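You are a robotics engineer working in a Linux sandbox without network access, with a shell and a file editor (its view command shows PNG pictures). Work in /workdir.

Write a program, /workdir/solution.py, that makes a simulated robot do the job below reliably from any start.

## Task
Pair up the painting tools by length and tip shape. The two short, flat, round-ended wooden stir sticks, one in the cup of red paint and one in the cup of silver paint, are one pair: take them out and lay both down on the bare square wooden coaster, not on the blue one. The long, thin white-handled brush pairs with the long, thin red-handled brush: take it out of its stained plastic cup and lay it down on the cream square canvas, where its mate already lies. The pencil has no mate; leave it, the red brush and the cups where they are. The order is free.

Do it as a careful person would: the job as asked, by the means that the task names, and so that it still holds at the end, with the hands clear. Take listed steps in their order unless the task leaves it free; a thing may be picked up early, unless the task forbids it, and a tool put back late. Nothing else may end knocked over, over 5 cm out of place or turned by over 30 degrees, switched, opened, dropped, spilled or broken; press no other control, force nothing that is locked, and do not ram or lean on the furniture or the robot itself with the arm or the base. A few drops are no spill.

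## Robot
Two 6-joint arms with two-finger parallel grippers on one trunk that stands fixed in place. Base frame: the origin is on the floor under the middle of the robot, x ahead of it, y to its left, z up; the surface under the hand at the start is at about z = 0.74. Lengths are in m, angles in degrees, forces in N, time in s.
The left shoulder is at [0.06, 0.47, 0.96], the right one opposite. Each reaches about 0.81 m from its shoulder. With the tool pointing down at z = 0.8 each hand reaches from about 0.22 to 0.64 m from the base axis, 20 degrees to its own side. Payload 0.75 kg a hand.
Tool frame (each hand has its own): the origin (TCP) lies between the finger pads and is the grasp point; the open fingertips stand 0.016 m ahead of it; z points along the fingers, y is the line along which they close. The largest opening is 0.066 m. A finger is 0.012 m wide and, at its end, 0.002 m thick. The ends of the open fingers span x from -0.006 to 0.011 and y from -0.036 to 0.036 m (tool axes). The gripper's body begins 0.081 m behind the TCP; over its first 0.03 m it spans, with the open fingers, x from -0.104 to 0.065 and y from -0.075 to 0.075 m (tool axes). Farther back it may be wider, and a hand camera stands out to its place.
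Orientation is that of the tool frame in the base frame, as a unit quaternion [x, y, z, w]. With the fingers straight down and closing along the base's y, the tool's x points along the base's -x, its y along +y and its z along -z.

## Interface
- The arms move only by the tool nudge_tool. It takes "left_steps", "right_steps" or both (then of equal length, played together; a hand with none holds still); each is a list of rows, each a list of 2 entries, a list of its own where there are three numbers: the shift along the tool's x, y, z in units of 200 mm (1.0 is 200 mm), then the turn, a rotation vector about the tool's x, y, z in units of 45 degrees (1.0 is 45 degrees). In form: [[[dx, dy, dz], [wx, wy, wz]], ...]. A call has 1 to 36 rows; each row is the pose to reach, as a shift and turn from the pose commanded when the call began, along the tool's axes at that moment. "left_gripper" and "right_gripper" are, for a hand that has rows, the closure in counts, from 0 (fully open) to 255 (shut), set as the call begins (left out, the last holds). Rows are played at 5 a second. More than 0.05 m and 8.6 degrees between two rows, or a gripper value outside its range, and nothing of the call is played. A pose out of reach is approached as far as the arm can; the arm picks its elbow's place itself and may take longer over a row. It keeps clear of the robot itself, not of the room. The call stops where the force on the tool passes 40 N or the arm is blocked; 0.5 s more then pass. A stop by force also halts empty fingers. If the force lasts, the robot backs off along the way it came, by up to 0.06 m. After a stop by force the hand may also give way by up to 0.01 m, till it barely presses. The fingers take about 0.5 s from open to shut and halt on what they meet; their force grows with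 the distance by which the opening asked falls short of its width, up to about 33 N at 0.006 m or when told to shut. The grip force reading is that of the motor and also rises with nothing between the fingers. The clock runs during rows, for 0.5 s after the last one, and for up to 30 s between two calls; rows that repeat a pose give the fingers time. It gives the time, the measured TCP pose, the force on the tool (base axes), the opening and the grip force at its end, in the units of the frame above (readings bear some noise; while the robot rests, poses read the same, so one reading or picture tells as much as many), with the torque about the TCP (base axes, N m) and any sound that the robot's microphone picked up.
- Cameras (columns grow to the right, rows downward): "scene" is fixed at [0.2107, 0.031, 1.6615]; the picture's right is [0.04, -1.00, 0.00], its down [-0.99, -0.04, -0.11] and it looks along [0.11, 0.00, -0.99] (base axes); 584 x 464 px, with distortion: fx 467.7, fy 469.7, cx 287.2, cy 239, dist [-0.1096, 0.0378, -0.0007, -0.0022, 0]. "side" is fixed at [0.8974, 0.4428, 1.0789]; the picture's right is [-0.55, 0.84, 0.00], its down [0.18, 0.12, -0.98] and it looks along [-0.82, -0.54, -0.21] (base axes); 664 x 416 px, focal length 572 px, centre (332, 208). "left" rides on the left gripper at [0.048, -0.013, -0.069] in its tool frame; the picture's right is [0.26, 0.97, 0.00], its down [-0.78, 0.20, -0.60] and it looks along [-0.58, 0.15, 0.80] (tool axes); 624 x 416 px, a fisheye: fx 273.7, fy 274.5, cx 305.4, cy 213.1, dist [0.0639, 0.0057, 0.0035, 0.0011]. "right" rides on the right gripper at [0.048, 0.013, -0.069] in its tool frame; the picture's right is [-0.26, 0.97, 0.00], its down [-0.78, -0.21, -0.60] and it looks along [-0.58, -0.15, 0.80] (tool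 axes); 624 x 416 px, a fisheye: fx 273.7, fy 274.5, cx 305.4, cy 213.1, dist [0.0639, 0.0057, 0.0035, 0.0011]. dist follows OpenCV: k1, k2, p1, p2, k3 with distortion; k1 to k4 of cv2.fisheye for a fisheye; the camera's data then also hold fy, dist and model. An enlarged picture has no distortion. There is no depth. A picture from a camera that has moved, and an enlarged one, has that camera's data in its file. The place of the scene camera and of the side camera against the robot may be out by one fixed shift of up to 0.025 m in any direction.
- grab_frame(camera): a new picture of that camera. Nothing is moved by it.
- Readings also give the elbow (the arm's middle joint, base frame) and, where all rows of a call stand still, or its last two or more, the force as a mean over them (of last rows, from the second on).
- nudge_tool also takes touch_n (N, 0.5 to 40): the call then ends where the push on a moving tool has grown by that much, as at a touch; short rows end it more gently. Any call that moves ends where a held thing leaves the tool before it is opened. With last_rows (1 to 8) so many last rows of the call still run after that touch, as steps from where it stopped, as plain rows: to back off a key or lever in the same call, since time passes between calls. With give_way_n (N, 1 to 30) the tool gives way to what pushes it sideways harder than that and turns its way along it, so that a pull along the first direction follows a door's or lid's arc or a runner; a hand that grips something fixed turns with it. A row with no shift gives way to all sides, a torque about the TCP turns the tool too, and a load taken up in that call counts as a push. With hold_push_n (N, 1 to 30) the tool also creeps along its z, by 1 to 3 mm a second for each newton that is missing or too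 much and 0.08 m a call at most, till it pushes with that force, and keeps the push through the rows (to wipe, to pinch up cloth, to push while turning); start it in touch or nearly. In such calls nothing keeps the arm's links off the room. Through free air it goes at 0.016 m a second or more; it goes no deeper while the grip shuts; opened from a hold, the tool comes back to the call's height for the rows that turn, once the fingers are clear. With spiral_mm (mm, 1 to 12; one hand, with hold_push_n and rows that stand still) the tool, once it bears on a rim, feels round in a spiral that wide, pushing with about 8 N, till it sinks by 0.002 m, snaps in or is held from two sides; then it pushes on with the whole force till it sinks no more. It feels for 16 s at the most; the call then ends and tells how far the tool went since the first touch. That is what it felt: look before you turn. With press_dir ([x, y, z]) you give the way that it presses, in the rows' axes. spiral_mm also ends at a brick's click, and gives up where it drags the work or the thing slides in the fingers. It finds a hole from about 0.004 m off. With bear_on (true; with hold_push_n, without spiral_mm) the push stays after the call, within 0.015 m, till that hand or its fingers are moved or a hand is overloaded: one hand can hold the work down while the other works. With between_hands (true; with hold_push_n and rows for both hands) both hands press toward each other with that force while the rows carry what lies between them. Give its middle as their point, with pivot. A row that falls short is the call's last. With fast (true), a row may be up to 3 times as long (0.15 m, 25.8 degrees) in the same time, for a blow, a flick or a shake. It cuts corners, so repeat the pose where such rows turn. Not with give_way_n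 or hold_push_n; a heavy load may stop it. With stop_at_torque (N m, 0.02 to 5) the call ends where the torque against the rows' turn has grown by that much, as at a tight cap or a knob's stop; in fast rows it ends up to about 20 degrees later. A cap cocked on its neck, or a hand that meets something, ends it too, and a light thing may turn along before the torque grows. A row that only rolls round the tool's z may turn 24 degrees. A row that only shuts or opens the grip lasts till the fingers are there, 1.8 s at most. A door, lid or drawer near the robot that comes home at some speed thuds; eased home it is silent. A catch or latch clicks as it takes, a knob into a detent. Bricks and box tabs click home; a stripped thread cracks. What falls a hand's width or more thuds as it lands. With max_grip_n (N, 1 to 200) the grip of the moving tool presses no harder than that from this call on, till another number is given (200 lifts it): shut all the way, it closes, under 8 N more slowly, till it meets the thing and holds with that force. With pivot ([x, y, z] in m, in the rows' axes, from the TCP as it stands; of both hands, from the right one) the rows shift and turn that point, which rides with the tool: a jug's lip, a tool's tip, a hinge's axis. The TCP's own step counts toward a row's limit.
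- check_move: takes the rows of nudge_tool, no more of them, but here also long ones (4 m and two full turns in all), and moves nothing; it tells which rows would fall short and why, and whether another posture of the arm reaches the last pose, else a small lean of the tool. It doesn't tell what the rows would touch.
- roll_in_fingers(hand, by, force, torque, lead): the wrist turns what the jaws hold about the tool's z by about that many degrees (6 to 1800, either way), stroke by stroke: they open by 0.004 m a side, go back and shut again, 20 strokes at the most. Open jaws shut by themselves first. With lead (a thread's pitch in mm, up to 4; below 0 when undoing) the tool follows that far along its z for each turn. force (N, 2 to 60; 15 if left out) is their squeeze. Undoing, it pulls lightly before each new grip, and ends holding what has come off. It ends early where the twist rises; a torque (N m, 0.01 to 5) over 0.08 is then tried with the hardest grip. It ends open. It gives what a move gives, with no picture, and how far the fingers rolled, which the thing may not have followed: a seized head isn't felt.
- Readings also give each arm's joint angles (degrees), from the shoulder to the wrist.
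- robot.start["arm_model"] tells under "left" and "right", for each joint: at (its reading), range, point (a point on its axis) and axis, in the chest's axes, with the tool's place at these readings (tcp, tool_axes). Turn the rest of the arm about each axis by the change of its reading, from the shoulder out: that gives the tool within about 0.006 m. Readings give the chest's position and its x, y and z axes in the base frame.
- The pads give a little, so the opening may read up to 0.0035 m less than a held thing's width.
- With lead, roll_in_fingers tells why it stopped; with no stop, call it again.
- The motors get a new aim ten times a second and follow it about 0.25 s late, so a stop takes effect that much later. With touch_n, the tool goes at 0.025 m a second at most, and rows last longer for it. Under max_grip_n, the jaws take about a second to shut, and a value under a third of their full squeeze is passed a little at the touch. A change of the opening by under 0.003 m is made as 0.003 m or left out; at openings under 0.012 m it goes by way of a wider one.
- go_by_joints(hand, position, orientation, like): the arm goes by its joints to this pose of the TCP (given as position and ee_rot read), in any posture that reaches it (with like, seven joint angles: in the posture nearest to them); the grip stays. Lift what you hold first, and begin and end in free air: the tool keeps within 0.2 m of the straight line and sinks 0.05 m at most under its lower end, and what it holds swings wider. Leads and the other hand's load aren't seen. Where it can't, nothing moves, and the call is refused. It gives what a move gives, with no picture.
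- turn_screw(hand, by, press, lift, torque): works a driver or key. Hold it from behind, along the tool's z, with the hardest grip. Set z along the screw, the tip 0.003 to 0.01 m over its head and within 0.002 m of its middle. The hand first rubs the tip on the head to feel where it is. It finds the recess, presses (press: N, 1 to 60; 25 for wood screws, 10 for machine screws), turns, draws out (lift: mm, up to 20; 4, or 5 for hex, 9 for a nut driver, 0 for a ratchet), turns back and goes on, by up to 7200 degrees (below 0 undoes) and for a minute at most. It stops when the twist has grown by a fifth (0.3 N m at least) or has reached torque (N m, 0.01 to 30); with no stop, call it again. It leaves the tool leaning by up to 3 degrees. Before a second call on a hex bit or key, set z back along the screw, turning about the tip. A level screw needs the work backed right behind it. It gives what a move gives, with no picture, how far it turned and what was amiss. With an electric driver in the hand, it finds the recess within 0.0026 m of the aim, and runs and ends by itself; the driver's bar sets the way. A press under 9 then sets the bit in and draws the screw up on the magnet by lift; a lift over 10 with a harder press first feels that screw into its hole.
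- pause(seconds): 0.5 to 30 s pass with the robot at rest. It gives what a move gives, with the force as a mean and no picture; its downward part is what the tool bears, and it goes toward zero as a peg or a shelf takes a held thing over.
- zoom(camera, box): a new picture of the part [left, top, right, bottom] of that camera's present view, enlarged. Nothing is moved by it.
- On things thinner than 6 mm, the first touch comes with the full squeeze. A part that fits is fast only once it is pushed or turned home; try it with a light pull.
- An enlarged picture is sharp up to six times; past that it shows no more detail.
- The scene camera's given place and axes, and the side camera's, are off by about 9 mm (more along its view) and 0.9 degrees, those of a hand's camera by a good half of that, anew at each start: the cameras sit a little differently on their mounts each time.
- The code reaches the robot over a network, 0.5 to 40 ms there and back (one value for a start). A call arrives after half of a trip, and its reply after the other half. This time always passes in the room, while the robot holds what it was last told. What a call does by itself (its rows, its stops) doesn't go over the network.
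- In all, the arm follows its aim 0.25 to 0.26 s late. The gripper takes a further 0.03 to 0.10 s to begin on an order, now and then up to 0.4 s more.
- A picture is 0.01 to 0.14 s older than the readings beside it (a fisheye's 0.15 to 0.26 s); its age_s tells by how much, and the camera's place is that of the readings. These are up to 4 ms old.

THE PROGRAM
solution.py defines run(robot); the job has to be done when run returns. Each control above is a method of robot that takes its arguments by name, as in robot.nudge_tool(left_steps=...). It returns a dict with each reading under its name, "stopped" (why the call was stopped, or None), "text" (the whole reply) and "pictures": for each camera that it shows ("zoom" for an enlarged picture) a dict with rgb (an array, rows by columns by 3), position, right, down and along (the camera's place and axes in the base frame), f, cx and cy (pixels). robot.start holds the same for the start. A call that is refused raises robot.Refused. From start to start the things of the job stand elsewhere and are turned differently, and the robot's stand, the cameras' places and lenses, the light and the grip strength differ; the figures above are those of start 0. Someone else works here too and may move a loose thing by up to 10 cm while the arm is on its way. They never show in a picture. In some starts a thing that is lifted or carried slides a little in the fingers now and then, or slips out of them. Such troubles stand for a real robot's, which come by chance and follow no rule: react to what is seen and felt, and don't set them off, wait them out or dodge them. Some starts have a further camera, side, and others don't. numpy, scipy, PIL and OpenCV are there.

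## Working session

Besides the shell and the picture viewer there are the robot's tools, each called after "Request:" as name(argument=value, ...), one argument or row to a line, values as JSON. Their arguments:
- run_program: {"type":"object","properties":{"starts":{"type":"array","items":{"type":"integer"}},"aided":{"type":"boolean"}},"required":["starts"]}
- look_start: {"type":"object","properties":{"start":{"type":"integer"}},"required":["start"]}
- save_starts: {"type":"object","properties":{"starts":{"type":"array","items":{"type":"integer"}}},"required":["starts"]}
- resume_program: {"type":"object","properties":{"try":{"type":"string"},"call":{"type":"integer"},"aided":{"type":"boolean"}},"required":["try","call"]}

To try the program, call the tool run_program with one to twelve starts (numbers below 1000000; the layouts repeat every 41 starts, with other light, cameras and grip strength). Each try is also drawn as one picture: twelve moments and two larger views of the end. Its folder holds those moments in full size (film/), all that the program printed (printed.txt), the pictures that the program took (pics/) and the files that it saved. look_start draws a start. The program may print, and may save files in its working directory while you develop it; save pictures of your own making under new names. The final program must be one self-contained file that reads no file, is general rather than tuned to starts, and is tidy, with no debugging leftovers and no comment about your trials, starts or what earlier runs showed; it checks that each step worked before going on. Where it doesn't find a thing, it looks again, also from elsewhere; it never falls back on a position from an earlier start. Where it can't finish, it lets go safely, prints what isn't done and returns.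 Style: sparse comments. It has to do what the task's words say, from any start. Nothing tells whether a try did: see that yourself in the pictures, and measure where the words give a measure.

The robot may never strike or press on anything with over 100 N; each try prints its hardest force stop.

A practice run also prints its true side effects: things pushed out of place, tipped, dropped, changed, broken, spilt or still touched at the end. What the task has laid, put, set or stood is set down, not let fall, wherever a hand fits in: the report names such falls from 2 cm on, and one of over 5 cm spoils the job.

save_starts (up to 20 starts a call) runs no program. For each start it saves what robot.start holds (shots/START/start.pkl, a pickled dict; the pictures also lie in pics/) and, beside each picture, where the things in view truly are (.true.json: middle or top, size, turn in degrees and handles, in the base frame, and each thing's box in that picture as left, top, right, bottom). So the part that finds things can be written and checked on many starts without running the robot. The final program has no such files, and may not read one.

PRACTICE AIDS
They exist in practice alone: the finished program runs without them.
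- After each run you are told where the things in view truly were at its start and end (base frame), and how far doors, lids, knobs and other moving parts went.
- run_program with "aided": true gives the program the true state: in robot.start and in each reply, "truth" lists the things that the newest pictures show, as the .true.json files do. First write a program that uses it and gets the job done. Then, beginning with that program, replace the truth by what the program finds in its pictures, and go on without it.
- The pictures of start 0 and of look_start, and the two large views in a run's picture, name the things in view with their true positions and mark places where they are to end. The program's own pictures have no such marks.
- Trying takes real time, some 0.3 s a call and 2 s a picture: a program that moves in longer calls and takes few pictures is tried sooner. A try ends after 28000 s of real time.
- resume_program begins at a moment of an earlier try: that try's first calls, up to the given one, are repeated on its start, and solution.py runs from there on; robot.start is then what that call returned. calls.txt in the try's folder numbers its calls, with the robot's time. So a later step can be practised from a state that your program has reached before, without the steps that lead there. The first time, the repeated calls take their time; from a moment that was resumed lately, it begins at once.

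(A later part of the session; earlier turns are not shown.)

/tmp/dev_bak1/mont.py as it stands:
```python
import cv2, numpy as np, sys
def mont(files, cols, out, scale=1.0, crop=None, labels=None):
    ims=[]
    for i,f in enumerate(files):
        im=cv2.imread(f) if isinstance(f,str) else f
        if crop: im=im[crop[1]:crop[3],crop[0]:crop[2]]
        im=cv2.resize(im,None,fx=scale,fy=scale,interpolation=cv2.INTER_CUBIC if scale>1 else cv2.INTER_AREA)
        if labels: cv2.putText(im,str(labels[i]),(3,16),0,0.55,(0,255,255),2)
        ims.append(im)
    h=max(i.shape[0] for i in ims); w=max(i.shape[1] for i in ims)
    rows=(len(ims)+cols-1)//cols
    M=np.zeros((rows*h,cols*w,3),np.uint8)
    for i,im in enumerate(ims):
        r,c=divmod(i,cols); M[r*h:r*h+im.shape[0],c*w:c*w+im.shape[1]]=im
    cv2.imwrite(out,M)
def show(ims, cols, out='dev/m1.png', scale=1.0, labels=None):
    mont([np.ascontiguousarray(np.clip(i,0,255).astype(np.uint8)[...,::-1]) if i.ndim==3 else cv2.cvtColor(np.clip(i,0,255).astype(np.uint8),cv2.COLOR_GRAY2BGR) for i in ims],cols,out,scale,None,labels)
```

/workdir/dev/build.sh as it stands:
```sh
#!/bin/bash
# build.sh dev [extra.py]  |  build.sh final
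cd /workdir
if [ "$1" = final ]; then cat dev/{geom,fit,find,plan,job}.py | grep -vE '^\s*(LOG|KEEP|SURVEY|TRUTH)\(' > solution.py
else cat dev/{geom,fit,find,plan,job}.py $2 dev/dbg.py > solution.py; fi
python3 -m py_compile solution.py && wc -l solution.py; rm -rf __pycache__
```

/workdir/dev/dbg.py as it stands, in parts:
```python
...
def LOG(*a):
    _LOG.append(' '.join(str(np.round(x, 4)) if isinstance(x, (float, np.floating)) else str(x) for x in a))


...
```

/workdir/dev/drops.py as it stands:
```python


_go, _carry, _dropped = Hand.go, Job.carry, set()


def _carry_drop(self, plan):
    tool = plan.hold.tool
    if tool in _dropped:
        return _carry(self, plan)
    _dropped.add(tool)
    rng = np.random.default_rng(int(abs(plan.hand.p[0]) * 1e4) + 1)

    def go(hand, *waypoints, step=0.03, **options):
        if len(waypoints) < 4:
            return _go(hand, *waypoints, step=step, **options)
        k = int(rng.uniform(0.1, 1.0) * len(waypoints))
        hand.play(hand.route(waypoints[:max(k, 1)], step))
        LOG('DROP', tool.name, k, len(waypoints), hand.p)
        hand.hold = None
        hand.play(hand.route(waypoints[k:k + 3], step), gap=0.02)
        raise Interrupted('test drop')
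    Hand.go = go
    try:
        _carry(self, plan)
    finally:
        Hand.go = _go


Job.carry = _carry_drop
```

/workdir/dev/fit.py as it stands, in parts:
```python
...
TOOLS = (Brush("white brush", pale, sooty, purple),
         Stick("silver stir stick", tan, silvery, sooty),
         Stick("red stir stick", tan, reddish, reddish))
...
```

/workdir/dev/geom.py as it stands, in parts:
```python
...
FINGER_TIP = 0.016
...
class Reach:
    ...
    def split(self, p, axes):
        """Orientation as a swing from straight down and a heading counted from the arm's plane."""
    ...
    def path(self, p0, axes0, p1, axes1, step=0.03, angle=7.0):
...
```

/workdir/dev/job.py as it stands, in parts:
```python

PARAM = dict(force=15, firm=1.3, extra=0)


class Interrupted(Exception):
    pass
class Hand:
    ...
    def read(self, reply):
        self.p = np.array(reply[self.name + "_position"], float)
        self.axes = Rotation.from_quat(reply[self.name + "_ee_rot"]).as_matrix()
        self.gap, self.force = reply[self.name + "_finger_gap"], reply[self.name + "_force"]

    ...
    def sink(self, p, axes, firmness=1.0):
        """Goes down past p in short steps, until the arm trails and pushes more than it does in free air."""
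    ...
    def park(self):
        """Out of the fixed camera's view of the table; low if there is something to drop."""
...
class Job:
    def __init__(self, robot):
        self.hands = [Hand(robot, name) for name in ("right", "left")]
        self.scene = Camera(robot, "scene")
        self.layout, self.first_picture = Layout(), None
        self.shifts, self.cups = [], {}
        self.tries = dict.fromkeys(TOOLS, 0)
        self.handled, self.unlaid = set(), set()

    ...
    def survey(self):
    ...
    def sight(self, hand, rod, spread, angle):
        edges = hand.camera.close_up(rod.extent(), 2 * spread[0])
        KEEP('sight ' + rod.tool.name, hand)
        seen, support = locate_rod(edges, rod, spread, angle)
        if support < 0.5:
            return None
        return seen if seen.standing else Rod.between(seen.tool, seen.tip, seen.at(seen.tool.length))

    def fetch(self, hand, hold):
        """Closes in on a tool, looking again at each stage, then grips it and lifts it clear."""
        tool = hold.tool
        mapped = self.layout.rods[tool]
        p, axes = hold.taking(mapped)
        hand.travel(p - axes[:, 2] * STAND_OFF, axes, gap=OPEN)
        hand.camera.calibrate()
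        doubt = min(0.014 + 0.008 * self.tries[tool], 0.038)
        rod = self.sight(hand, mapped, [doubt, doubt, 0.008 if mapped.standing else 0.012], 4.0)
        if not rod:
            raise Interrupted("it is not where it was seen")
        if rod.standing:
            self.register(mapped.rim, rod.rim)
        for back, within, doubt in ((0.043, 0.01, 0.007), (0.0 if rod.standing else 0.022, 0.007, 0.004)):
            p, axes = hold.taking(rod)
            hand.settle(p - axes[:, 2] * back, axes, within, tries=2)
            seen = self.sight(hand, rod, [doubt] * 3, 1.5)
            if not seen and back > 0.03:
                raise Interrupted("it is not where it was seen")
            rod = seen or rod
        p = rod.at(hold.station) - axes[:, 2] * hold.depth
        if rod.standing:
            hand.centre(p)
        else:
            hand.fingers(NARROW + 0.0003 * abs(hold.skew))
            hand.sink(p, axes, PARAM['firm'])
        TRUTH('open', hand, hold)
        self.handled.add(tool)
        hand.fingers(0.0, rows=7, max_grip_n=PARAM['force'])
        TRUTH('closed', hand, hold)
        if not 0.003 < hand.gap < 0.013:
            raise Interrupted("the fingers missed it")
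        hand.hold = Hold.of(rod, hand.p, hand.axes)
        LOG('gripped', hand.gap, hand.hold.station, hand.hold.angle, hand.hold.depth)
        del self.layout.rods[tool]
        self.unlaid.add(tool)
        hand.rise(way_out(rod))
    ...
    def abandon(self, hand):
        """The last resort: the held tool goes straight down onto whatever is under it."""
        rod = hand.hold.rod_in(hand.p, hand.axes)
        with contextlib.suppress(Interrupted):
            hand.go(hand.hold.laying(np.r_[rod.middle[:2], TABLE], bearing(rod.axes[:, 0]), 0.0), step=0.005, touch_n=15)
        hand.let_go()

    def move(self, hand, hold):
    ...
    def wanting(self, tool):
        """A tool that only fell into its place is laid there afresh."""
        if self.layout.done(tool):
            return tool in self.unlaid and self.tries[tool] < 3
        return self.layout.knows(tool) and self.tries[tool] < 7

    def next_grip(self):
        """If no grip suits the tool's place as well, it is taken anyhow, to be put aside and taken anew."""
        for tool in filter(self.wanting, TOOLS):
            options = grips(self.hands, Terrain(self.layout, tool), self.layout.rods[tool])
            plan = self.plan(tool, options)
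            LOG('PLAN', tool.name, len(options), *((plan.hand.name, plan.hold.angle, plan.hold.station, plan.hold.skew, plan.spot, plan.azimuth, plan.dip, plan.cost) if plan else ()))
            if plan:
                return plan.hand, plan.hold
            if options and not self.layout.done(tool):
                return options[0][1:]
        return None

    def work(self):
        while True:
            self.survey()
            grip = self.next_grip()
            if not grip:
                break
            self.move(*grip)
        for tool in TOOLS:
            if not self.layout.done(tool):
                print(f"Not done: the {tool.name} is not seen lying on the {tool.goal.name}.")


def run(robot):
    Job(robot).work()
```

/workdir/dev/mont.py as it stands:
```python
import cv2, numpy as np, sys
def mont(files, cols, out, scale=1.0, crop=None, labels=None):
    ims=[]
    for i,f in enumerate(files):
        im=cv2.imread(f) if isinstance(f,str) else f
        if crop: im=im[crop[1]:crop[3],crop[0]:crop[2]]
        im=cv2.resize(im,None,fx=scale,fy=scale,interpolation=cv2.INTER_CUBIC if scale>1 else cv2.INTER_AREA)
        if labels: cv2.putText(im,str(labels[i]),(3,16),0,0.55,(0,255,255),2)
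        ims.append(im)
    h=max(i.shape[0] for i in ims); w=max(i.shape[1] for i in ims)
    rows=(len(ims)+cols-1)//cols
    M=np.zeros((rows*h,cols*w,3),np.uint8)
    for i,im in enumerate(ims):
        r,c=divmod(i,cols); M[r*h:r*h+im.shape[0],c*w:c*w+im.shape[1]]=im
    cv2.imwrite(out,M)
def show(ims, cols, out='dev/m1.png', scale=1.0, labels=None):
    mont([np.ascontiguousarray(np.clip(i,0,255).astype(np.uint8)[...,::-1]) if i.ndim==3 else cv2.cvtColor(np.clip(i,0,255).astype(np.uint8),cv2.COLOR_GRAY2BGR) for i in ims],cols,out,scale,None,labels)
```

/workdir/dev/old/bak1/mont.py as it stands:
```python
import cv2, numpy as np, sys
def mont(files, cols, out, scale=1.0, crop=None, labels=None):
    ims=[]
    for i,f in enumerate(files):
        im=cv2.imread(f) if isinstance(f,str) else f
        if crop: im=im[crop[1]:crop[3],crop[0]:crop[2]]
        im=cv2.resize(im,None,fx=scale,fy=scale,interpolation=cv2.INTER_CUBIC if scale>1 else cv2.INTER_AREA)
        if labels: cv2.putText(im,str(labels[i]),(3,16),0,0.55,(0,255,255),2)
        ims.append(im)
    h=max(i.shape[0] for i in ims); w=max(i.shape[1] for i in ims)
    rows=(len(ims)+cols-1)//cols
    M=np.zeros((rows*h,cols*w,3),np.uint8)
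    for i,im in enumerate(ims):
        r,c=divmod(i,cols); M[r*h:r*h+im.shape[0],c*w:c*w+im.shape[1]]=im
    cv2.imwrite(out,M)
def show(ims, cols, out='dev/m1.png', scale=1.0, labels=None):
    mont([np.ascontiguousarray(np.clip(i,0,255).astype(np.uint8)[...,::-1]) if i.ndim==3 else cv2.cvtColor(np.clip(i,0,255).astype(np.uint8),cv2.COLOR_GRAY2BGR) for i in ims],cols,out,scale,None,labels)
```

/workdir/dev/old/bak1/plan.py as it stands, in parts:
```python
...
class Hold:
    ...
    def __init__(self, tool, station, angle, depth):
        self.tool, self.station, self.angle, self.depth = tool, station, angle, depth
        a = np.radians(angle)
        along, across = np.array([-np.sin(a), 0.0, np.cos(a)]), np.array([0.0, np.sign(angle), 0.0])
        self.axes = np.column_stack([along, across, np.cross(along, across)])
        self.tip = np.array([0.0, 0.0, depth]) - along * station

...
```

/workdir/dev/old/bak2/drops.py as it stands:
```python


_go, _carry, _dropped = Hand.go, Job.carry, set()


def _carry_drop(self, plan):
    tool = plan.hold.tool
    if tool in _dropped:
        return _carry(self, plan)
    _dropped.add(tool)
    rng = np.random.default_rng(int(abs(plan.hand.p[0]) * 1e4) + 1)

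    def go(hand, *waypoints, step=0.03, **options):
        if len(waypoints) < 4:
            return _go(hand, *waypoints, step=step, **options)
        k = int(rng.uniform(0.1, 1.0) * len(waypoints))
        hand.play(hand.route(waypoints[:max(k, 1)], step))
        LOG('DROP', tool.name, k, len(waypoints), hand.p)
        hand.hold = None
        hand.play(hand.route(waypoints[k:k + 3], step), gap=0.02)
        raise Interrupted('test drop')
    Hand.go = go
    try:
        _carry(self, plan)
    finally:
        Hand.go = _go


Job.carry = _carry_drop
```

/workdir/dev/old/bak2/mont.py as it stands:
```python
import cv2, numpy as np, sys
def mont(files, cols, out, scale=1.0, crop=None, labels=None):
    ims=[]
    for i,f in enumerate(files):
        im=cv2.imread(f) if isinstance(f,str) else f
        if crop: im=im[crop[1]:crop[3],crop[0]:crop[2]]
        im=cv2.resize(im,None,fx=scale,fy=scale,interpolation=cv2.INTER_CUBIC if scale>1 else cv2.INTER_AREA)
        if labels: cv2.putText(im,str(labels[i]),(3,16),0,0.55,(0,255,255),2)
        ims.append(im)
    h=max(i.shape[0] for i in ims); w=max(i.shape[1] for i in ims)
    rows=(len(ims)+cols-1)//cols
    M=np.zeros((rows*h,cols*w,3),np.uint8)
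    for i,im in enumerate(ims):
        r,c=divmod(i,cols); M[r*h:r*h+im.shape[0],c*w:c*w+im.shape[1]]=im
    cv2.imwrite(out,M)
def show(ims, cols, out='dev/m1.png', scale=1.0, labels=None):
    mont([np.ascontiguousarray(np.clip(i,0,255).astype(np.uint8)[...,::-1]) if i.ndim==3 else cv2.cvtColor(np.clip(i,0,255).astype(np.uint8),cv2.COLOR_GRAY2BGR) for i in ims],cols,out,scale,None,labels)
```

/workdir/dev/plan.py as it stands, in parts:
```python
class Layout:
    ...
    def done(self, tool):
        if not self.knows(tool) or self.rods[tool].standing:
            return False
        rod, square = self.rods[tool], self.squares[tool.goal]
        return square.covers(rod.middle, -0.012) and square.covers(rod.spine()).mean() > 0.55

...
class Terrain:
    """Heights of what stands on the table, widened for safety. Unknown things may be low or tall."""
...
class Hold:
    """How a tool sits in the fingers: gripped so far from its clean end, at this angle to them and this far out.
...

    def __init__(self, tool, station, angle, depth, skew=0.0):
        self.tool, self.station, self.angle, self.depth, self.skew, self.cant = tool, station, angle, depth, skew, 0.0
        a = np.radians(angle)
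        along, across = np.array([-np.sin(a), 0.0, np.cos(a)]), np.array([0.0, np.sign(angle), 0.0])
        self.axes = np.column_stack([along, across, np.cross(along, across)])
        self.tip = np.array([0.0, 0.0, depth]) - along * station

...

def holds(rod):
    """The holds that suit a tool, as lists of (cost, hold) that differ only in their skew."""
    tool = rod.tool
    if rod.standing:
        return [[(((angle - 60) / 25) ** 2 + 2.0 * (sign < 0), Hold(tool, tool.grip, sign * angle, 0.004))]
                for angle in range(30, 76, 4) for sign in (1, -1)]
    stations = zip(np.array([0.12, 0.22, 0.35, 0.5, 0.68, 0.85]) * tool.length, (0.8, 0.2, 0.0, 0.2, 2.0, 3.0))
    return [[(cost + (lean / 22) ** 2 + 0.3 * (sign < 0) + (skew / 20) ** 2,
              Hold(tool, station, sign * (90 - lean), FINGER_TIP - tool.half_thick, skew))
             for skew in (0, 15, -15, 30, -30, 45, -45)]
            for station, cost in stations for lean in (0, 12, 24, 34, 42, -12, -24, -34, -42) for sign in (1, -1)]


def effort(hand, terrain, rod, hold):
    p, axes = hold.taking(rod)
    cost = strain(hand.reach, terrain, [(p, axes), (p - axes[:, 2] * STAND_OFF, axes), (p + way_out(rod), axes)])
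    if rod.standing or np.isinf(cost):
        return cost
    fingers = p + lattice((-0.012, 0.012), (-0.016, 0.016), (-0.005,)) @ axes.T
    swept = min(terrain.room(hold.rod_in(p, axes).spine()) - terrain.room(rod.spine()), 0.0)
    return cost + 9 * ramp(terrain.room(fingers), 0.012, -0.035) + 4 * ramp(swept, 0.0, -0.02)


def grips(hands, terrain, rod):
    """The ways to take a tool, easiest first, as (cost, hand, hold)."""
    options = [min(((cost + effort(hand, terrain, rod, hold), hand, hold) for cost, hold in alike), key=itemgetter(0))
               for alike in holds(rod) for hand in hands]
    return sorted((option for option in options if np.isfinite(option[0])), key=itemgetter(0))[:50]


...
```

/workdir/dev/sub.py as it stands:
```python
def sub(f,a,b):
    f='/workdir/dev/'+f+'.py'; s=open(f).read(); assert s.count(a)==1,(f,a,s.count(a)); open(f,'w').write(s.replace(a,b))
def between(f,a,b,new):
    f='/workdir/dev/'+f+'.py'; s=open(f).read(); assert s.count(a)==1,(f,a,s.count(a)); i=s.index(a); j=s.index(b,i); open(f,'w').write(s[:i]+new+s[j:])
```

```bash
cd /workdir; cat > /tmp/e.py <<'E'
exec(open('/workdir/dev/sub.py').read())
sub('job','PARAM = dict(force=15, firm=1.3, extra=0)\n\n\n','')
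sub('job',"hand.sink(p, axes, PARAM['firm'])",'''hand.sink(p, axes, 1.3)
            self.pinches[tool] += 1''')
sub('job',"max_grip_n=PARAM['force'])",'max_grip_n=15 if rod.standing else 22)')
sub('job','''        self.tries = dict.fromkeys(TOOLS, 0)
''','''        self.tries, self.pinches = dict.fromkeys(TOOLS, 0), dict.fromkeys(TOOLS, 0)
''')
sub('job','''        doubt = min(0.014 + 0.008 * self.tries[tool], 0.038)
        rod = self.sight(hand, mapped, [doubt, doubt, 0.008 if mapped.standing else 0.012], 4.0)
''','''        doubt = min(0.014 + 0.008 * self.tries[tool], 0.038)
        rod = self.sight(hand, mapped, [doubt, doubt, 0.008], 4.0)
        if not rod and not mapped.standing:
            rod = self.sight(hand, mapped, [0.02, 0.02, 0.02], (11.0, 11.0, 5.0))
''')
sub('job','''grips(self.hands, Terrain(self.layout, tool), self.layout.rods[tool])''','''grips(self.hands, Terrain(self.layout, tool), self.layout.rods[tool], self.pinches[tool])''')
sub('job','self.tries[tool] < 7','self.tries[tool] < 9')
sub('job','self.tries[tool] < 3','self.pinches[tool] < 3 and self.tries[tool] < 9')
sub('plan','''angle, depth, skew=0.0):''','''angle, depth, skew=0.0, cant=0.0):''')
sub('plan','''        self.tool, self.station, self.angle, self.depth, self.skew, self.cant = tool, station, angle, depth, skew, 0.0
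''','''        self.tool, self.station, self.angle, self.depth = tool, station, angle, depth
        self.skew, self.cant = skew, cant
''')
between('plan','def holds(rod):','def effort','''def holds(rod, pinches):
    """The holds that suit a tool, as lists of (cost, hold) that differ only in their skew.

    The fingers may truly lean to one side and pass over a flat stick, so each new pinch at it cants them another way.
    """
    tool = rod.tool
    if rod.standing:
        return [[(((angle - 60) / 25) ** 2 + 2.0 * (sign < 0), Hold(tool, tool.grip, sign * angle, 0.004))]
                for angle in range(30, 76, 4) for sign in (1, -1)]
    cant = (0.0, 5.0, -5.0)[pinches % 3] if tool.flat else 0.0
    stations = zip(np.array([0.12, 0.22, 0.35, 0.5, 0.68, 0.85]) * tool.length, (1.0, 0.5, 0.15, 0.0, 1.5, 3.0))
    return [[(cost * (1 + pinches) + (lean / 22) ** 2 + 0.3 * (sign < 0) + (skew / 18) ** 2,
              Hold(tool, station, sign * (90 - lean), FINGER_TIP - tool.half_thick, skew, cant))
             for skew in (0, 15, -15, 30, -30, 45, -45)]
            for station, cost in stations for lean in (0, 12, 24, 34, 42, -12, -24, -34, -42) for sign in (1, -1)]


''')
sub('plan','def grips(hands, terrain, rod):','def grips(hands, terrain, rod, pinches=0):')
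sub('plan','for alike in holds(rod) for','for alike in holds(rod, pinches) for')
s=open('/workdir/dev/job.py').read()
s=s[:s.index('    def work(self):')]+'''    def work(self):
        while True:
            self.survey()
            grip = self.next_grip()
            if not grip:
                break
            self.move(*grip)

    def give_up(self):
        for hand in self.hands:
            with contextlib.suppress(Interrupted):
                if hand.hold:
                    self.abandon(hand)
            hand.park()

    def report(self):
        for tool in TOOLS:
            if not self.layout.done(tool):
                print(f"Not done: the {tool.name} is not seen lying on the {tool.goal.name}.")


def run(robot):
    job = Job(robot)
    try:
        job.work()
    except Exception as error:
        LOG('CRASH', __import__('traceback').format_exc())
        print(f"Stopped early: {error!r}")
        job.give_up()
    job.report()
'''
open('/workdir/dev/job.py','w').write(s)
E
python3 /tmp/e.py; bash dev/build.sh dev dev/drops.py
cat > dev/sm.py <<'E'
import sys,glob,re,os
nums=lambda l:[float(x) for x in re.findall(r'-?\d+\.?\d*(?:e-?\d+)?',l)]
for d in sorted(glob.glob('/workdir/runs/'+sys.argv[1]+'*'),key=lambda d:(d.split('_start')[0],int(d.split('start')[-1]))):
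    if not os.path.exists(d+'/log.txt'): print(d,'no log'); continue
    t=open(d+'/log.txt').read(); L=t.split('\n'); ev=[]
    for l in L:
        w=l.split()
        if l.startswith('PLAN') and not l.startswith('PLAN lay'):
            k=[i for i,x in enumerate(w) if x in('left','right')]
            ev.append('\n   '+w[1]+(' %s %s/%.0f/%s c%s'%(w[k[0]][0],w[k[0]+1],float(w[k[0]+2])*1e3,w[k[0]+3],w[-1][:4]) if k else ' NOPLAN(%s)'%w[-1]))
        if l.startswith('gripped'): n=nums(l); ev.append('g%.1f/%.0f/%.0f'%(n[0]*1e3,n[1]*1e3,n[3]*1e3))
        if l.startswith('refound'): ev.append('rf-' if 'None' in l else 'rf%.0f'%(nums(l)[0]**2+nums(l)[1]**2)**.5)
        if l.startswith('down'): ev.append('dn%.0f'%nums(l)[2])
        if l.startswith('DROP'): ev.append('DROP')
        if l.startswith('CRASH'): ev.append('CRASH')
        if l.startswith('TEXT') and ('stopped' in l or 'sound' in l): ev.append('['+l.split('|')[-1][:70]+']')
    out=' '.join(ev)
    print(d.split('/')[-1],'surv',t.count('SEEN wooden'),'frames',t.count("grab_frame {'camera': 'scene'}"),out if len(sys.argv)>2 else out.replace('\n  ',' |'))
E
```

```text
1636 solution.py
```

Request:
run_program(
  starts=[21,16,13,20],
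  aided=true,
)

```text
start 21: the program ran to its end; ended at 280 s after 191 calls; force stops 0; side effects: silver stick was dropped, not set down; picture: runs/019_start21/film.png
truly, at the start (base frame, m): red stir stick middle [0.346, 0.089, 0.791], turned -45.0 degrees; square coaster middle [0.537, -0.028, 0.743], turned -140.0 degrees; silver stir stick middle [0.383, -0.077, 0.791], turned 11.0 degrees; art brush middle [0.554, 0.208, 0.814], turned 110.0 degrees; stretched canvas middle [0.36, 0.3, 0.758], turned -90.0 degrees; silver paint cup middle [0.38, -0.06, 0.768], turned -90.0 degrees; craft brush middle [0.398, 0.3, 0.78], turned -90.0 degrees; pencil middle [0.35, -0.15, 0.744], turned -90.0 degrees; red paint cup middle [0.36, 0.1, 0.768], turned -30.0 degrees; stained cup middle [0.53, 0.2, 0.771], turned -90.0 degrees; sponge middle [0.545, -0.175, 0.756]; gold paint flip lid middle [0.582, 0.396, 0.836], turned to -0.0 degrees (shut 0.0, open 150.0); gold paint cap middle [0.582, 0.396, 0.824], turned -1.0 degrees; gold paint bottle middle [0.582, 0.396, 0.784], turned -1.0 degrees; pearl paint flip lid middle [0.607, 0.452, 0.836], turned to -0.0 degrees (shut 0.0, open 150.0); pearl paint cap middle [0.607, 0.452, 0.824], turned -5.0 degrees
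truly, at the end (base frame, m): red stir stick middle [0.509, -0.033, 0.747], turned -150.0 degrees; square coaster middle [0.524, -0.027, 0.743], turned -140.0 degrees; silver stir stick middle [0.531, -0.03, 0.747], turned 30.0 degrees; art brush middle [0.354, 0.262, 0.78], turned -89.0 degrees; stretched canvas middle [0.36, 0.299, 0.758], turned -90.0 degrees; black paint flip lid middle [0.505, -0.685, 0.836], turned to -0.0 degrees (shut 0.0, open 150.0); black paint cap middle [0.505, -0.685, 0.824], turned -115.0 degrees; white paint flip lid middle [0.551, -0.65, 0.836], turned to -0.0 degrees (shut 0.0, open 150.0); white paint cap middle [0.551, -0.65, 0.824], turned -101.0 degrees; black paint bottle middle [0.505, -0.685, 0.784], turned -115.0 degrees; blue paint flip lid middle [0.597, -0.615, 0.836], turned to -0.0 degrees (shut 0.0, open 150.0); white paint bottle middle [0.551, -0.65, 0.784], turned -101.0 degrees; blue paint cap middle [0.597, -0.615, 0.824], turned -87.0 degrees; craft brush middle [0.397, 0.299, 0.78], turned -90.0 degrees; pearl paint flip lid middle [0.607, 0.452, 0.836], turned to -0.0 degrees (shut 0.0, open 150.0); gold paint flip lid middle [0.582, 0.396, 0.836], turned to -0.0 degrees (shut 0.0, open 150.0)
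truly, parts that move: gold paint flip lid turns from 0 (shut) to 150 (open) degrees: -0 at the start, -0 to -0 on the way, -0 at the end; pearl paint flip lid turns from 0 (shut) to 150 (open) degrees: -0 at the start, -0 to -0 on the way, -0 at the end; black paint flip lid turns from 0 (shut) to 150 (open) degrees: -0 at the start, -0 to -0 on the way, -0 at the end; white paint flip lid turns from 0 (shut) to 150 (open) degrees: -0 at the start, -0 to -0 on the way, -0 at the end; blue paint flip lid turns from 0 (shut) to 150 (open) degrees: -0 at the start, -0 to -0 on the way, -0 at the end; kitchen scale tare button slides from 0 (shut) to 2 (open) mm: -0 at the start, -0 to -0 on the way, -0 at the end
white brush: test drop
silver stir stick: test drop
red stir stick: test drop

start 16: the program ran to its end; ended at 366 s after 234 calls; force stops 0; side effects: none; picture: runs/019_start16/film.png
truly, at the start (base frame, m): red stir stick middle [0.346, 0.039, 0.791], turned -45.0 degrees; square coaster middle [0.492, -0.013, 0.743], turned 156.0 degrees; silver stir stick middle [0.383, -0.127, 0.791], turned 11.0 degrees; art brush middle [0.554, 0.158, 0.814], turned 110.0 degrees; stretched canvas middle [0.36, 0.25, 0.758], turned -90.0 degrees; silver paint cup middle [0.38, -0.11, 0.768], turned -90.0 degrees; red paint cup middle [0.36, 0.05, 0.768], turned -30.0 degrees; pencil middle [0.35, -0.2, 0.744], turned -90.0 degrees; craft brush middle [0.398, 0.25, 0.78], turned -90.0 degrees; sponge middle [0.545, -0.225, 0.756]; stained cup middle [0.53, 0.15, 0.771], turned -90.0 degrees; gold paint flip lid middle [0.582, 0.346, 0.836], turned to -0.0 degrees (shut 0.0, open 150.0); gold paint cap middle [0.582, 0.346, 0.824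], turned -1.0 degrees; pearl paint flip lid middle [0.607, 0.402, 0.836], turned to -0.0 degrees (shut 0.0, open 150.0); gold paint bottle middle [0.582, 0.346, 0.784], turned -1.0 degrees; sanding block middle [0.645, -0.225, 0.755], turned -86.0 degrees
truly, at the end (base frame, m): red stir stick middle [0.49, -0.011, 0.747], turned -159.0 degrees; square coaster middle [0.482, -0.015, 0.743], turned 156.0 degrees; silver stir stick middle [0.466, -0.019, 0.747], turned -160.0 degrees; art brush middle [0.324, 0.29, 0.78], turned 97.0 degrees; stretched canvas middle [0.357, 0.253, 0.758], turned -90.0 degrees; black paint flip lid middle [0.505, -0.735, 0.836], turned to -0.0 degrees (shut 0.0, open 150.0); black paint cap middle [0.505, -0.735, 0.824], turned -115.0 degrees; white paint flip lid middle [0.551, -0.7, 0.836], turned to -0.0 degrees (shut 0.0, open 150.0); white paint cap middle [0.551, -0.7, 0.824], turned -101.0 degrees; black paint bottle middle [0.505, -0.735, 0.784], turned -115.0 degrees; blue paint flip lid middle [0.597, -0.665, 0.836], turned to -0.0 degrees (shut 0.0, open 150.0); kitchen scale tare button middle [0.508, -0.44, 0.759], slid to -0.0 (shut 0.0, open 0.002); blue paint cap middle [0.597, -0.665, 0.824], turned -87.0 degrees; white paint bottle middle [0.551, -0.7, 0.784], turned -101.0 degrees; round blank middle [0.555, -0.555, 0.743], turned -90.0 degrees; blue paint bottle middle [0.597, -0.665, 0.784], turned -87.0 degrees
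truly, parts that move: gold paint flip lid turns from 0 (shut) to 150 (open) degrees: -0 at the start, -0 to -0 on the way, -0 at the end; pearl paint flip lid turns from 0 (shut) to 150 (open) degrees: -0 at the start, -0 to -0 on the way, -0 at the end; black paint flip lid turns from 0 (shut) to 150 (open) degrees: -0 at the start, -0 to -0 on the way, -0 at the end; white paint flip lid turns from 0 (shut) to 150 (open) degrees: -0 at the start, -0 to -0 on the way, -0 at the end; kitchen scale tare button slides from 0 (shut) to 2 (open) mm: -0 at the start, -0 to -0 on the way, -0 at the end; blue paint flip lid turns from 0 (shut) to 150 (open) degrees: -0 at the start, -0 to -0 on the way, -0 at the end
white brush: test drop
white brush: it is not where it was seen
silver stir stick: test drop
red stir stick: test drop

start 13: the program ran to its end; ended at 630 s after 369 calls; force stops 0; side effects: red stick was dropped, not set down; picture: runs/019_start13/film.png
truly, at the start (base frame, m): red stir stick middle [0.296, -0.011, 0.791], turned -45.0 degrees; square coaster middle [0.579, -0.06, 0.743], turned -34.0 degrees; silver stir stick middle [0.333, -0.177, 0.791], turned 11.0 degrees; art brush middle [0.504, 0.108, 0.814], turned 110.0 degrees; stretched canvas middle [0.31, 0.2, 0.758], turned -90.0 degrees; craft brush middle [0.348, 0.2, 0.78], turned -90.0 degrees; gold paint flip lid middle [0.532, 0.296, 0.836], turned to -0.0 degrees (shut 0.0, open 150.0); gold paint cap middle [0.532, 0.296, 0.824], turned -1.0 degrees; stained cup middle [0.48, 0.1, 0.771], turned -90.0 degrees; silver paint cup middle [0.33, -0.16, 0.768], turned -90.0 degrees; gold paint bottle middle [0.532, 0.296, 0.784], turned -1.0 degrees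; pearl paint flip lid middle [0.557, 0.352, 0.836], turned to -0.0 degrees (shut 0.0, open 150.0); red paint cup middle [0.31, 0.0, 0.768], turned -30.0 degrees; pearl paint cap middle [0.557, 0.352, 0.824], turned -5.0 degrees; pencil middle [0.3, -0.25, 0.744], turned -90.0 degrees; pearl paint bottle middle [0.557, 0.352, 0.784], turned -5.0 degrees
truly, at the end (base frame, m): red stir stick middle [0.521, -0.12, 0.741], turned 68.0 degrees; square coaster middle [0.578, -0.061, 0.743], turned -34.0 degrees; silver stir stick middle [0.589, -0.073, 0.747], turned -79.0 degrees; art brush middle [0.276, 0.175, 0.78], turned 79.0 degrees; stretched canvas middle [0.311, 0.198, 0.758], turned -90.0 degrees; black paint flip lid middle [0.455, -0.785, 0.836], turned to -0.0 degrees (shut 0.0, open 150.0); kitchen scale tare button middle [0.458, -0.49, 0.759], slid to -0.0 (shut 0.0, open 0.002); black paint cap middle [0.455, -0.785, 0.824], turned -115.0 degrees; white paint flip lid middle [0.501, -0.75, 0.836], turned to -0.0 degrees (shut 0.0, open 150.0); white paint cap middle [0.501, -0.75, 0.824], turned -101.0 degrees; blue paint flip lid middle [0.547, -0.715, 0.836], turned to -0.0 degrees (shut 0.0, open 150.0); blue paint cap middle [0.547, -0.715, 0.824], turned -87.0 degrees; round blank middle [0.505, -0.605, 0.743], turned -90.0 degrees; black paint bottle middle [0.455, -0.785, 0.784], turned -115.0 degrees; white paint bottle middle [0.501, -0.75, 0.784], turned -101.0 degrees; blue paint bottle middle [0.547, -0.715, 0.784], turned -87.0 degrees
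truly, parts that move: gold paint flip lid turns from 0 (shut) to 150 (open) degrees: -0 at the start, -0 to -0 on the way, -0 at the end; pearl paint flip lid turns from 0 (shut) to 150 (open) degrees: -0 at the start, -0 to -0 on the way, -0 at the end; black paint flip lid turns from 0 (shut) to 150 (open) degrees: -0 at the start, -0 to -0 on the way, -0 at the end; kitchen scale tare button slides from 0 (shut) to 2 (open) mm: -0 at the start, -0 to -0 on the way, -0 at the end; white paint flip lid turns from 0 (shut) to 150 (open) degrees: -0 at the start, -0 to -0 on the way, -0 at the end; blue paint flip lid turns from 0 (shut) to 150 (open) degrees: -0 at the start, -0 to -0 on the way, -0 at the end; spinner switch turns from 9 (shut) to -9 (open) degrees: 9 at the start, 9 to 9 on the way, 9 at the end
white brush: test drop
silver stir stick: test drop
red stir stick: test drop
red stir stick: it slipped out of the fingers
right hand: it slipped out of the fingers
red stir stick: it slipped out of the fingers
red stir stick: it slipped out of the fingers
red stir stick: the fingers missed it
red stir stick: the fingers missed it
right hand: it slipped out of the fingers
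red stir stick: it slipped out of the fingers
Not done: the red stir stick is not seen lying on the wooden coaster.

start 20: the program ran to its end; ended at 301 s after 188 calls; force stops 0; side effects: none; picture: runs/019_start20/film.png
truly, at the start (base frame, m): red stir stick middle [0.296, 0.089, 0.791], turned -45.0 degrees; square coaster middle [0.548, 0.002, 0.743], turned 35.0 degrees; silver stir stick middle [0.333, -0.077, 0.791], turned 11.0 degrees; art brush middle [0.504, 0.208, 0.814], turned 110.0 degrees; stretched canvas middle [0.31, 0.3, 0.758], turned -90.0 degrees; silver paint cup middle [0.33, -0.06, 0.768], turned -90.0 degrees; pencil middle [0.3, -0.15, 0.744], turned -90.0 degrees; gold paint flip lid middle [0.532, 0.396, 0.836], turned to -0.0 degrees (shut 0.0, open 150.0); gold paint cap middle [0.532, 0.396, 0.824], turned -1.0 degrees; pearl paint flip lid middle [0.557, 0.452, 0.836], turned to -0.0 degrees (shut 0.0, open 150.0); red paint cup middle [0.31, 0.1, 0.768], turned -30.0 degrees; pearl paint cap middle [0.557, 0.452, 0.824], turned -5.0 degrees; sponge middle [0.495, -0.175, 0.756]; gold paint bottle middle [0.532, 0.396, 0.784], turned -1.0 degrees; craft brush middle [0.347, 0.3, 0.78], turned -90.0 degrees; pearl paint bottle middle [0.557, 0.452, 0.784], turned -5.0 degrees
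truly, at the end (base frame, m): red stir stick middle [0.544, 0.003, 0.747], turned 46.0 degrees; square coaster middle [0.546, 0.01, 0.743], turned 34.0 degrees; silver stir stick middle [0.554, 0.026, 0.747], turned -122.0 degrees; art brush middle [0.307, 0.26, 0.78], turned 85.0 degrees; stretched canvas middle [0.31, 0.3, 0.758], turned -90.0 degrees; black paint flip lid middle [0.455, -0.685, 0.836], turned to -0.0 degrees (shut 0.0, open 150.0); black paint cap middle [0.455, -0.685, 0.824], turned -115.0 degrees; white paint flip lid middle [0.501, -0.65, 0.836], turned to -0.0 degrees (shut 0.0, open 150.0); white paint cap middle [0.501, -0.65, 0.824], turned -101.0 degrees; black paint bottle middle [0.455, -0.685, 0.784], turned -115.0 degrees; blue paint flip lid middle [0.547, -0.615, 0.836], turned to -0.0 degrees (shut 0.0, open 150.0); blue paint cap middle [0.547, -0.615, 0.824], turned -87.0 degrees; white paint bottle middle [0.501, -0.65, 0.784], turned -101.0 degrees; pearl paint flip lid middle [0.557, 0.452, 0.836], turned to -0.0 degrees (shut 0.0, open 150.0); gold paint flip lid middle [0.532, 0.396, 0.836], turned to -0.0 degrees (shut 0.0, open 150.0); pearl paint cap middle [0.557, 0.452, 0.824], turned -5.0 degrees
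truly, parts that move: gold paint flip lid turns from 0 (shut) to 150 (open) degrees: -0 at the start, -0 to -0 on the way, -0 at the end; pearl paint flip lid turns from 0 (shut) to 150 (open) degrees: -0 at the start, -0 to -0 on the way, -0 at the end; spinner switch turns from 9 (shut) to -9 (open) degrees: 9 at the start, 9 to 9 on the way, 9 at the end; kitchen scale tare button slides from 0 (shut) to 2 (open) mm: -0 at the start, -0 to -0 on the way, -0 at the end; black paint flip lid turns from 0 (shut) to 150 (open) degrees: -0 at the start, -0 to -0 on the way, -0 at the end; white paint flip lid turns from 0 (shut) to 150 (open) degrees: -0 at the start, -0 to -0 on the way, -0 at the end; blue paint flip lid turns from 0 (shut) to 150 (open) degrees: -0 at the start, -0 to -0 on the way, -0 at the end
white brush: test drop
silver stir stick: test drop
red stir stick: test drop
```

```bash
cd /workdir; python3 dev/sm.py 019 v; grep -E "^(TRUTH|gripped|PLAN|DROP)" runs/019_start21/log.txt | sed -n '/DROP silver/,/DROP red/p' | sed -E 's/ +/ /g' | cut -c1-150; grep -E "^SEEN silver" runs/019_start21/log.txt | cut -c1-130; echo; grep -E "^(TRUTH|gripped|DROP)" runs/019_start13/log.txt | sed -n '/DROP red/,$p' | sed -E 's/ +/ /g' | cut -c1-150
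```

```text
019_start13 surv 17 frames 50 
   white l 62/50/0.0 c0.48 g6.4/49/4 DROP 
   white l 90/80/0 c0.29 g5.5/78/3 rf6 dn-4 
   silver r 58/20/0.0 c0.91 g8.6/23/3 DROP 
   silver r 56/14/0 c6.00 g8.6/18/19 rf5 dn3 
   red r 46/20/0.0 c1.00 g8.8/21/3 DROP 
   red r -102/40/-30 c9.47 g8.6/44/14 [ stopped in row 4 (right hand): the held thing left the tool; the comm] 
   red r 114/57/0 c2.98 g8.6/55/19 rf- [ stopped in row 31 (right hand): the held thing left the tool; the com] 
   red r 102/57/0 c4.37 g8.8/58/18 rf- [ stopped in row 6 (right hand): the held thing left the tool; the comm] 
   red r 102/57/0 c5.49 g8.6/57/17 [ stopped in row 30 (right hand): the held thing left the tool; the com] 
   red r 114/57/15 c10.3 
   red r 114/57/15 c6.69 
   red r 114/57/0 c2.57 g8.6/55/18 rf- [ stopped in row 13 (right hand): the held thing left the tool; the com] 
   red r 114/57/0 c3.99 g8.6/55/19 [ stopped in row 4 (right hand): the held thing left the tool; the comm]
019_start16 surv 11 frames 32 
   white l 62/50/0.0 c0.43 g5.4/48/1 DROP 
   white l 90/35/0 c6.80 
   white l 90/35/0 c0.91 g5.7/41/13 rf39 rf36 dn-6 
   silver r 62/20/0.0 c0.71 g7.0/22/0 DROP 
   silver r 78/25/0 c3.00 g8.6/28/17 rf- rf- rf- dn3 
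   red l 70/20/0.0 c0.43 g5.7/22/0 DROP 
   red l 66/78/30 c12.7 g8.6/79/16 rf8 dn4
019_start20 surv 8 frames 27 
   white l 74/50/0.0 c0.97 g4.8/50/2 DROP 
   white l 90/80/0 c0.34 g6.1/81/12 rf8 dn-3 
   silver l 62/20/0.0 c2.15 g6.6/21/0 DROP 
   silver l 66/25/-30 c6.40 g8.5/28/18 rf- rf9 dn0 
   red l 58/20/0.0 c0.16 g6.7/18/-1 DROP 
   red l -114/57/0 c3.78 g8.5/56/19 rf9 dn2
019_start21 surv 8 frames 27 
   white l 70/50/0.0 c0.64 g5.7/50/4 DROP 
   white l 90/19/0 c1.48 g4.6/19/12 rf- rf- dn-3 
   silver r 58/20/0.0 c4.45 g6.4/21/-2 DROP 
   silver l -124/78/0 c6.19 g8.5/75/17 rf21 dn14 
   red l 54/20/0.0 c1.28 g7.6/18/2 DROP 
   red l 66/25/0 c6.56 g8.5/26/13 rf15 dn0
DROP silver stir stick 12 13 [ 0.526 -0.062 0.828]
PLAN silver stir stick 18 left -124 0.0775 0 [ 0.549 -0.021 0.746] 124.8643 0.0 6.1923
TRUTH open [0.569, -0.023, 0.747] 43.0 90 [0.746, 0.748] exp [ 0.569 -0.029 0.757] 41 90 across 2
TRUTH closed [0.57, -0.025, 0.747] 40.0 90 [0.746, 0.748] exp [ 0.57 -0.029 0.757] 41 90 across -1
gripped 0.0085 0.0754 -123.8788 0.0169
PLAN lay silver stir stick [ 0.549 -0.021 0.746] 124.8643 0.0 0.8492
TRUTH hover [0.545, -0.014, 0.752] 34.0 90 [0.751, 0.753] exp [ 0.544 -0.018 0.759] 35 91 across -1
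TRUTH down [0.538, -0.038, 0.747] 31.0 90 [0.746, 0.749] exp [ 0.538 -0.042 0.755] 31 89 across 0
PLAN red stir stick 28 left 54 0.02 0.0 [ 0.499 -0.06 0.746] 300.931 0.0 1.2898
TRUTH open [0.346, 0.089, 0.791] -45.0 36 [0.744, 0.838] exp [0.349 0.088 0.789] -56 37 across -2
TRUTH closed [0.345, 0.09, 0.791] -50.0 36 [0.744, 0.838] exp [0.348 0.087 0.788] -55 37 across -7
gripped 0.0076 0.0175 53.804 0.0021
PLAN lay red stir stick [ 0.516 -0.053 0.746] 300.931 0.0 1.3237
DROP red stir stick 15 20 [ 0.454 -0. 0.801]
SEEN silver stir stick [ 0.385 -0.069  0.791] 98 True False err [2.243 8.111 0.   ] 11.0 36
SEEN silver stir stick [ 0.373 -0.084  0.791] 98 True False err [-10.047  -6.822   0.   ] 11.0 36
SEEN silver stir stick [ 0.373 -0.084  0.791] 98 True False err [-10.048  -6.834   0.   ] 11.0 36
SEEN silver stir stick [ 0.373 -0.084  0.791] 98 True False err [-10.043  -6.832   0.   ] 11.0 36
SEEN silver stir stick [ 0.57  -0.022  0.747] 133 False True err [ 2.136 -0.489 -0.   ] 43.0 90
SEEN silver stir stick [ 0.524 -0.052  0.747] 121 False True err [-12.184 -15.932  -0.   ] 31.0 90
SEEN silver stir stick [ 0.541 -0.044  0.747] 121 False True err [ 4.631 -8.457 -0.   ] 31.0 90
SEEN silver stir stick [ 0.524 -0.028  0.747] 119 False True err [-6.766  1.523 -0.   ] 30.0 90

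DROP red stir stick 8 21 [ 0.378 -0.037 0.83 ]
TRUTH open [0.393, -0.015, 0.741] -79.0 90 [0.74, 0.742] exp [ 0.392 -0.018 0.743] -108 95 across 28
TRUTH closed [0.394, -0.018, 0.741] -111.0 90 [0.74, 0.742] exp [ 0.392 -0.015 0.742] -108 95 across -3
gripped 0.0086 0.0441 -101.5964 0.0141
TRUTH open [0.394, -0.025, 0.741] -117.0 90 [0.74, 0.742] exp [ 0.393 -0.027 0.741] -114 92 across -3
TRUTH closed [0.393, -0.025, 0.741] -117.0 90 [0.74, 0.743] exp [ 0.394 -0.025 0.74 ] -114 92 across -3
gripped 0.0086 0.0546 115.0423 0.0191
TRUTH hover [0.581, -0.046, 0.79] 107.0 88 [0.786, 0.793] exp [ 0.577 -0.045 0.787] -249 90 across -4
TRUTH open [0.37, -0.307, 0.741] -51.0 90 [0.74, 0.742] exp [ 0.373 -0.304 0.741] -48 94 across -3
TRUTH closed [0.369, -0.304, 0.743] -51.0 89 [0.741, 0.746] exp [ 0.372 -0.301 0.741] -47 94 across -3
gripped 0.0088 0.058 102.2518 0.0185
TRUTH hover [0.581, -0.053, 0.806] 107.0 69 [0.785, 0.827] exp [ 0.58 -0.051 0.801] -250 74 across -3
TRUTH open [0.357, -0.434, 0.741] -86.0 90 [0.74, 0.742] exp [ 0.361 -0.433 0.74 ] -83 91 across -3
TRUTH closed [0.357, -0.43, 0.741] -86.0 90 [0.74, 0.742] exp [ 0.362 -0.429 0.74 ] -82 92 across -4
gripped 0.0086 0.0574 102.1881 0.017
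TRUTH open [0.519, -0.156, 0.741] 46.0 90 [0.74, 0.742] exp [ 0.515 -0.155 0.743] 64 95 across -18
TRUTH closed [0.516, -0.16, 0.741] 47.0 90 [0.74, 0.742] exp [ 0.518 -0.153 0.743] 64 95 across -18
TRUTH open [0.512, -0.163, 0.741] 47.0 90 [0.74, 0.742] exp [ 0.51 -0.161 0.743] 65 92 across -18
TRUTH closed [0.518, -0.158, 0.741] 51.0 90 [0.74, 0.742] exp [ 0.514 -0.159 0.743] 65 91 across -14
TRUTH open [0.516, -0.16, 0.741] 51.0 90 [0.74, 0.742] exp [ 0.512 -0.158 0.741] 53 91 across -2
TRUTH closed [0.516, -0.16, 0.742] 49.0 90 [0.74, 0.743] exp [ 0.514 -0.157 0.741] 54 91 across -5
gripped 0.0086 0.0546 114.9914 0.0184
TRUTH hover [0.583, -0.046, 0.791] 107.0 88 [0.787, 0.794] exp [ 0.58 -0.046 0.788] -249 90 across -4
TRUTH open [0.528, -0.113, 0.741] 68.0 90 [0.74, 0.742] exp [ 0.524 -0.11 0.742] 71 92 across -3
TRUTH closed [0.529, -0.111, 0.741] 68.0 90 [0.74, 0.742] exp [ 0.526 -0.108 0.742] 71 92 across -3
gripped 0.0086 0.0553 114.4585 0.0186
```

```bash
cd /workdir; cat > dev/hovs.py <<'E'
import sys,pickle,re; sys.path.insert(0,'dev')
from mont import show
ims=[];lab=[]
for r in sys.argv[1:]:
    L=pickle.load(open(f'runs/{r}/log.pkl','rb')); pic=None
    for l in open(f'runs/{r}/log.txt'):
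        if l.startswith('  pic') and 'scene' not in l: pic=int(l.split()[1])
        if l.startswith('refound') and ('None' in l or max(abs(float(x)) for x in re.findall(r'-?\d+\.\d*',l)[:2])>30):
            ims.append(L[pic]['pic']['rgb']); lab.append(f'{r[9:]}:{pic} {l[8:24].strip()}')
show(ims[:12],3,scale=0.75,labels=lab)
E
python3 dev/hovs.py 019_start13 019_start16 019_start20 019_start21
```

```text
(no output)
```

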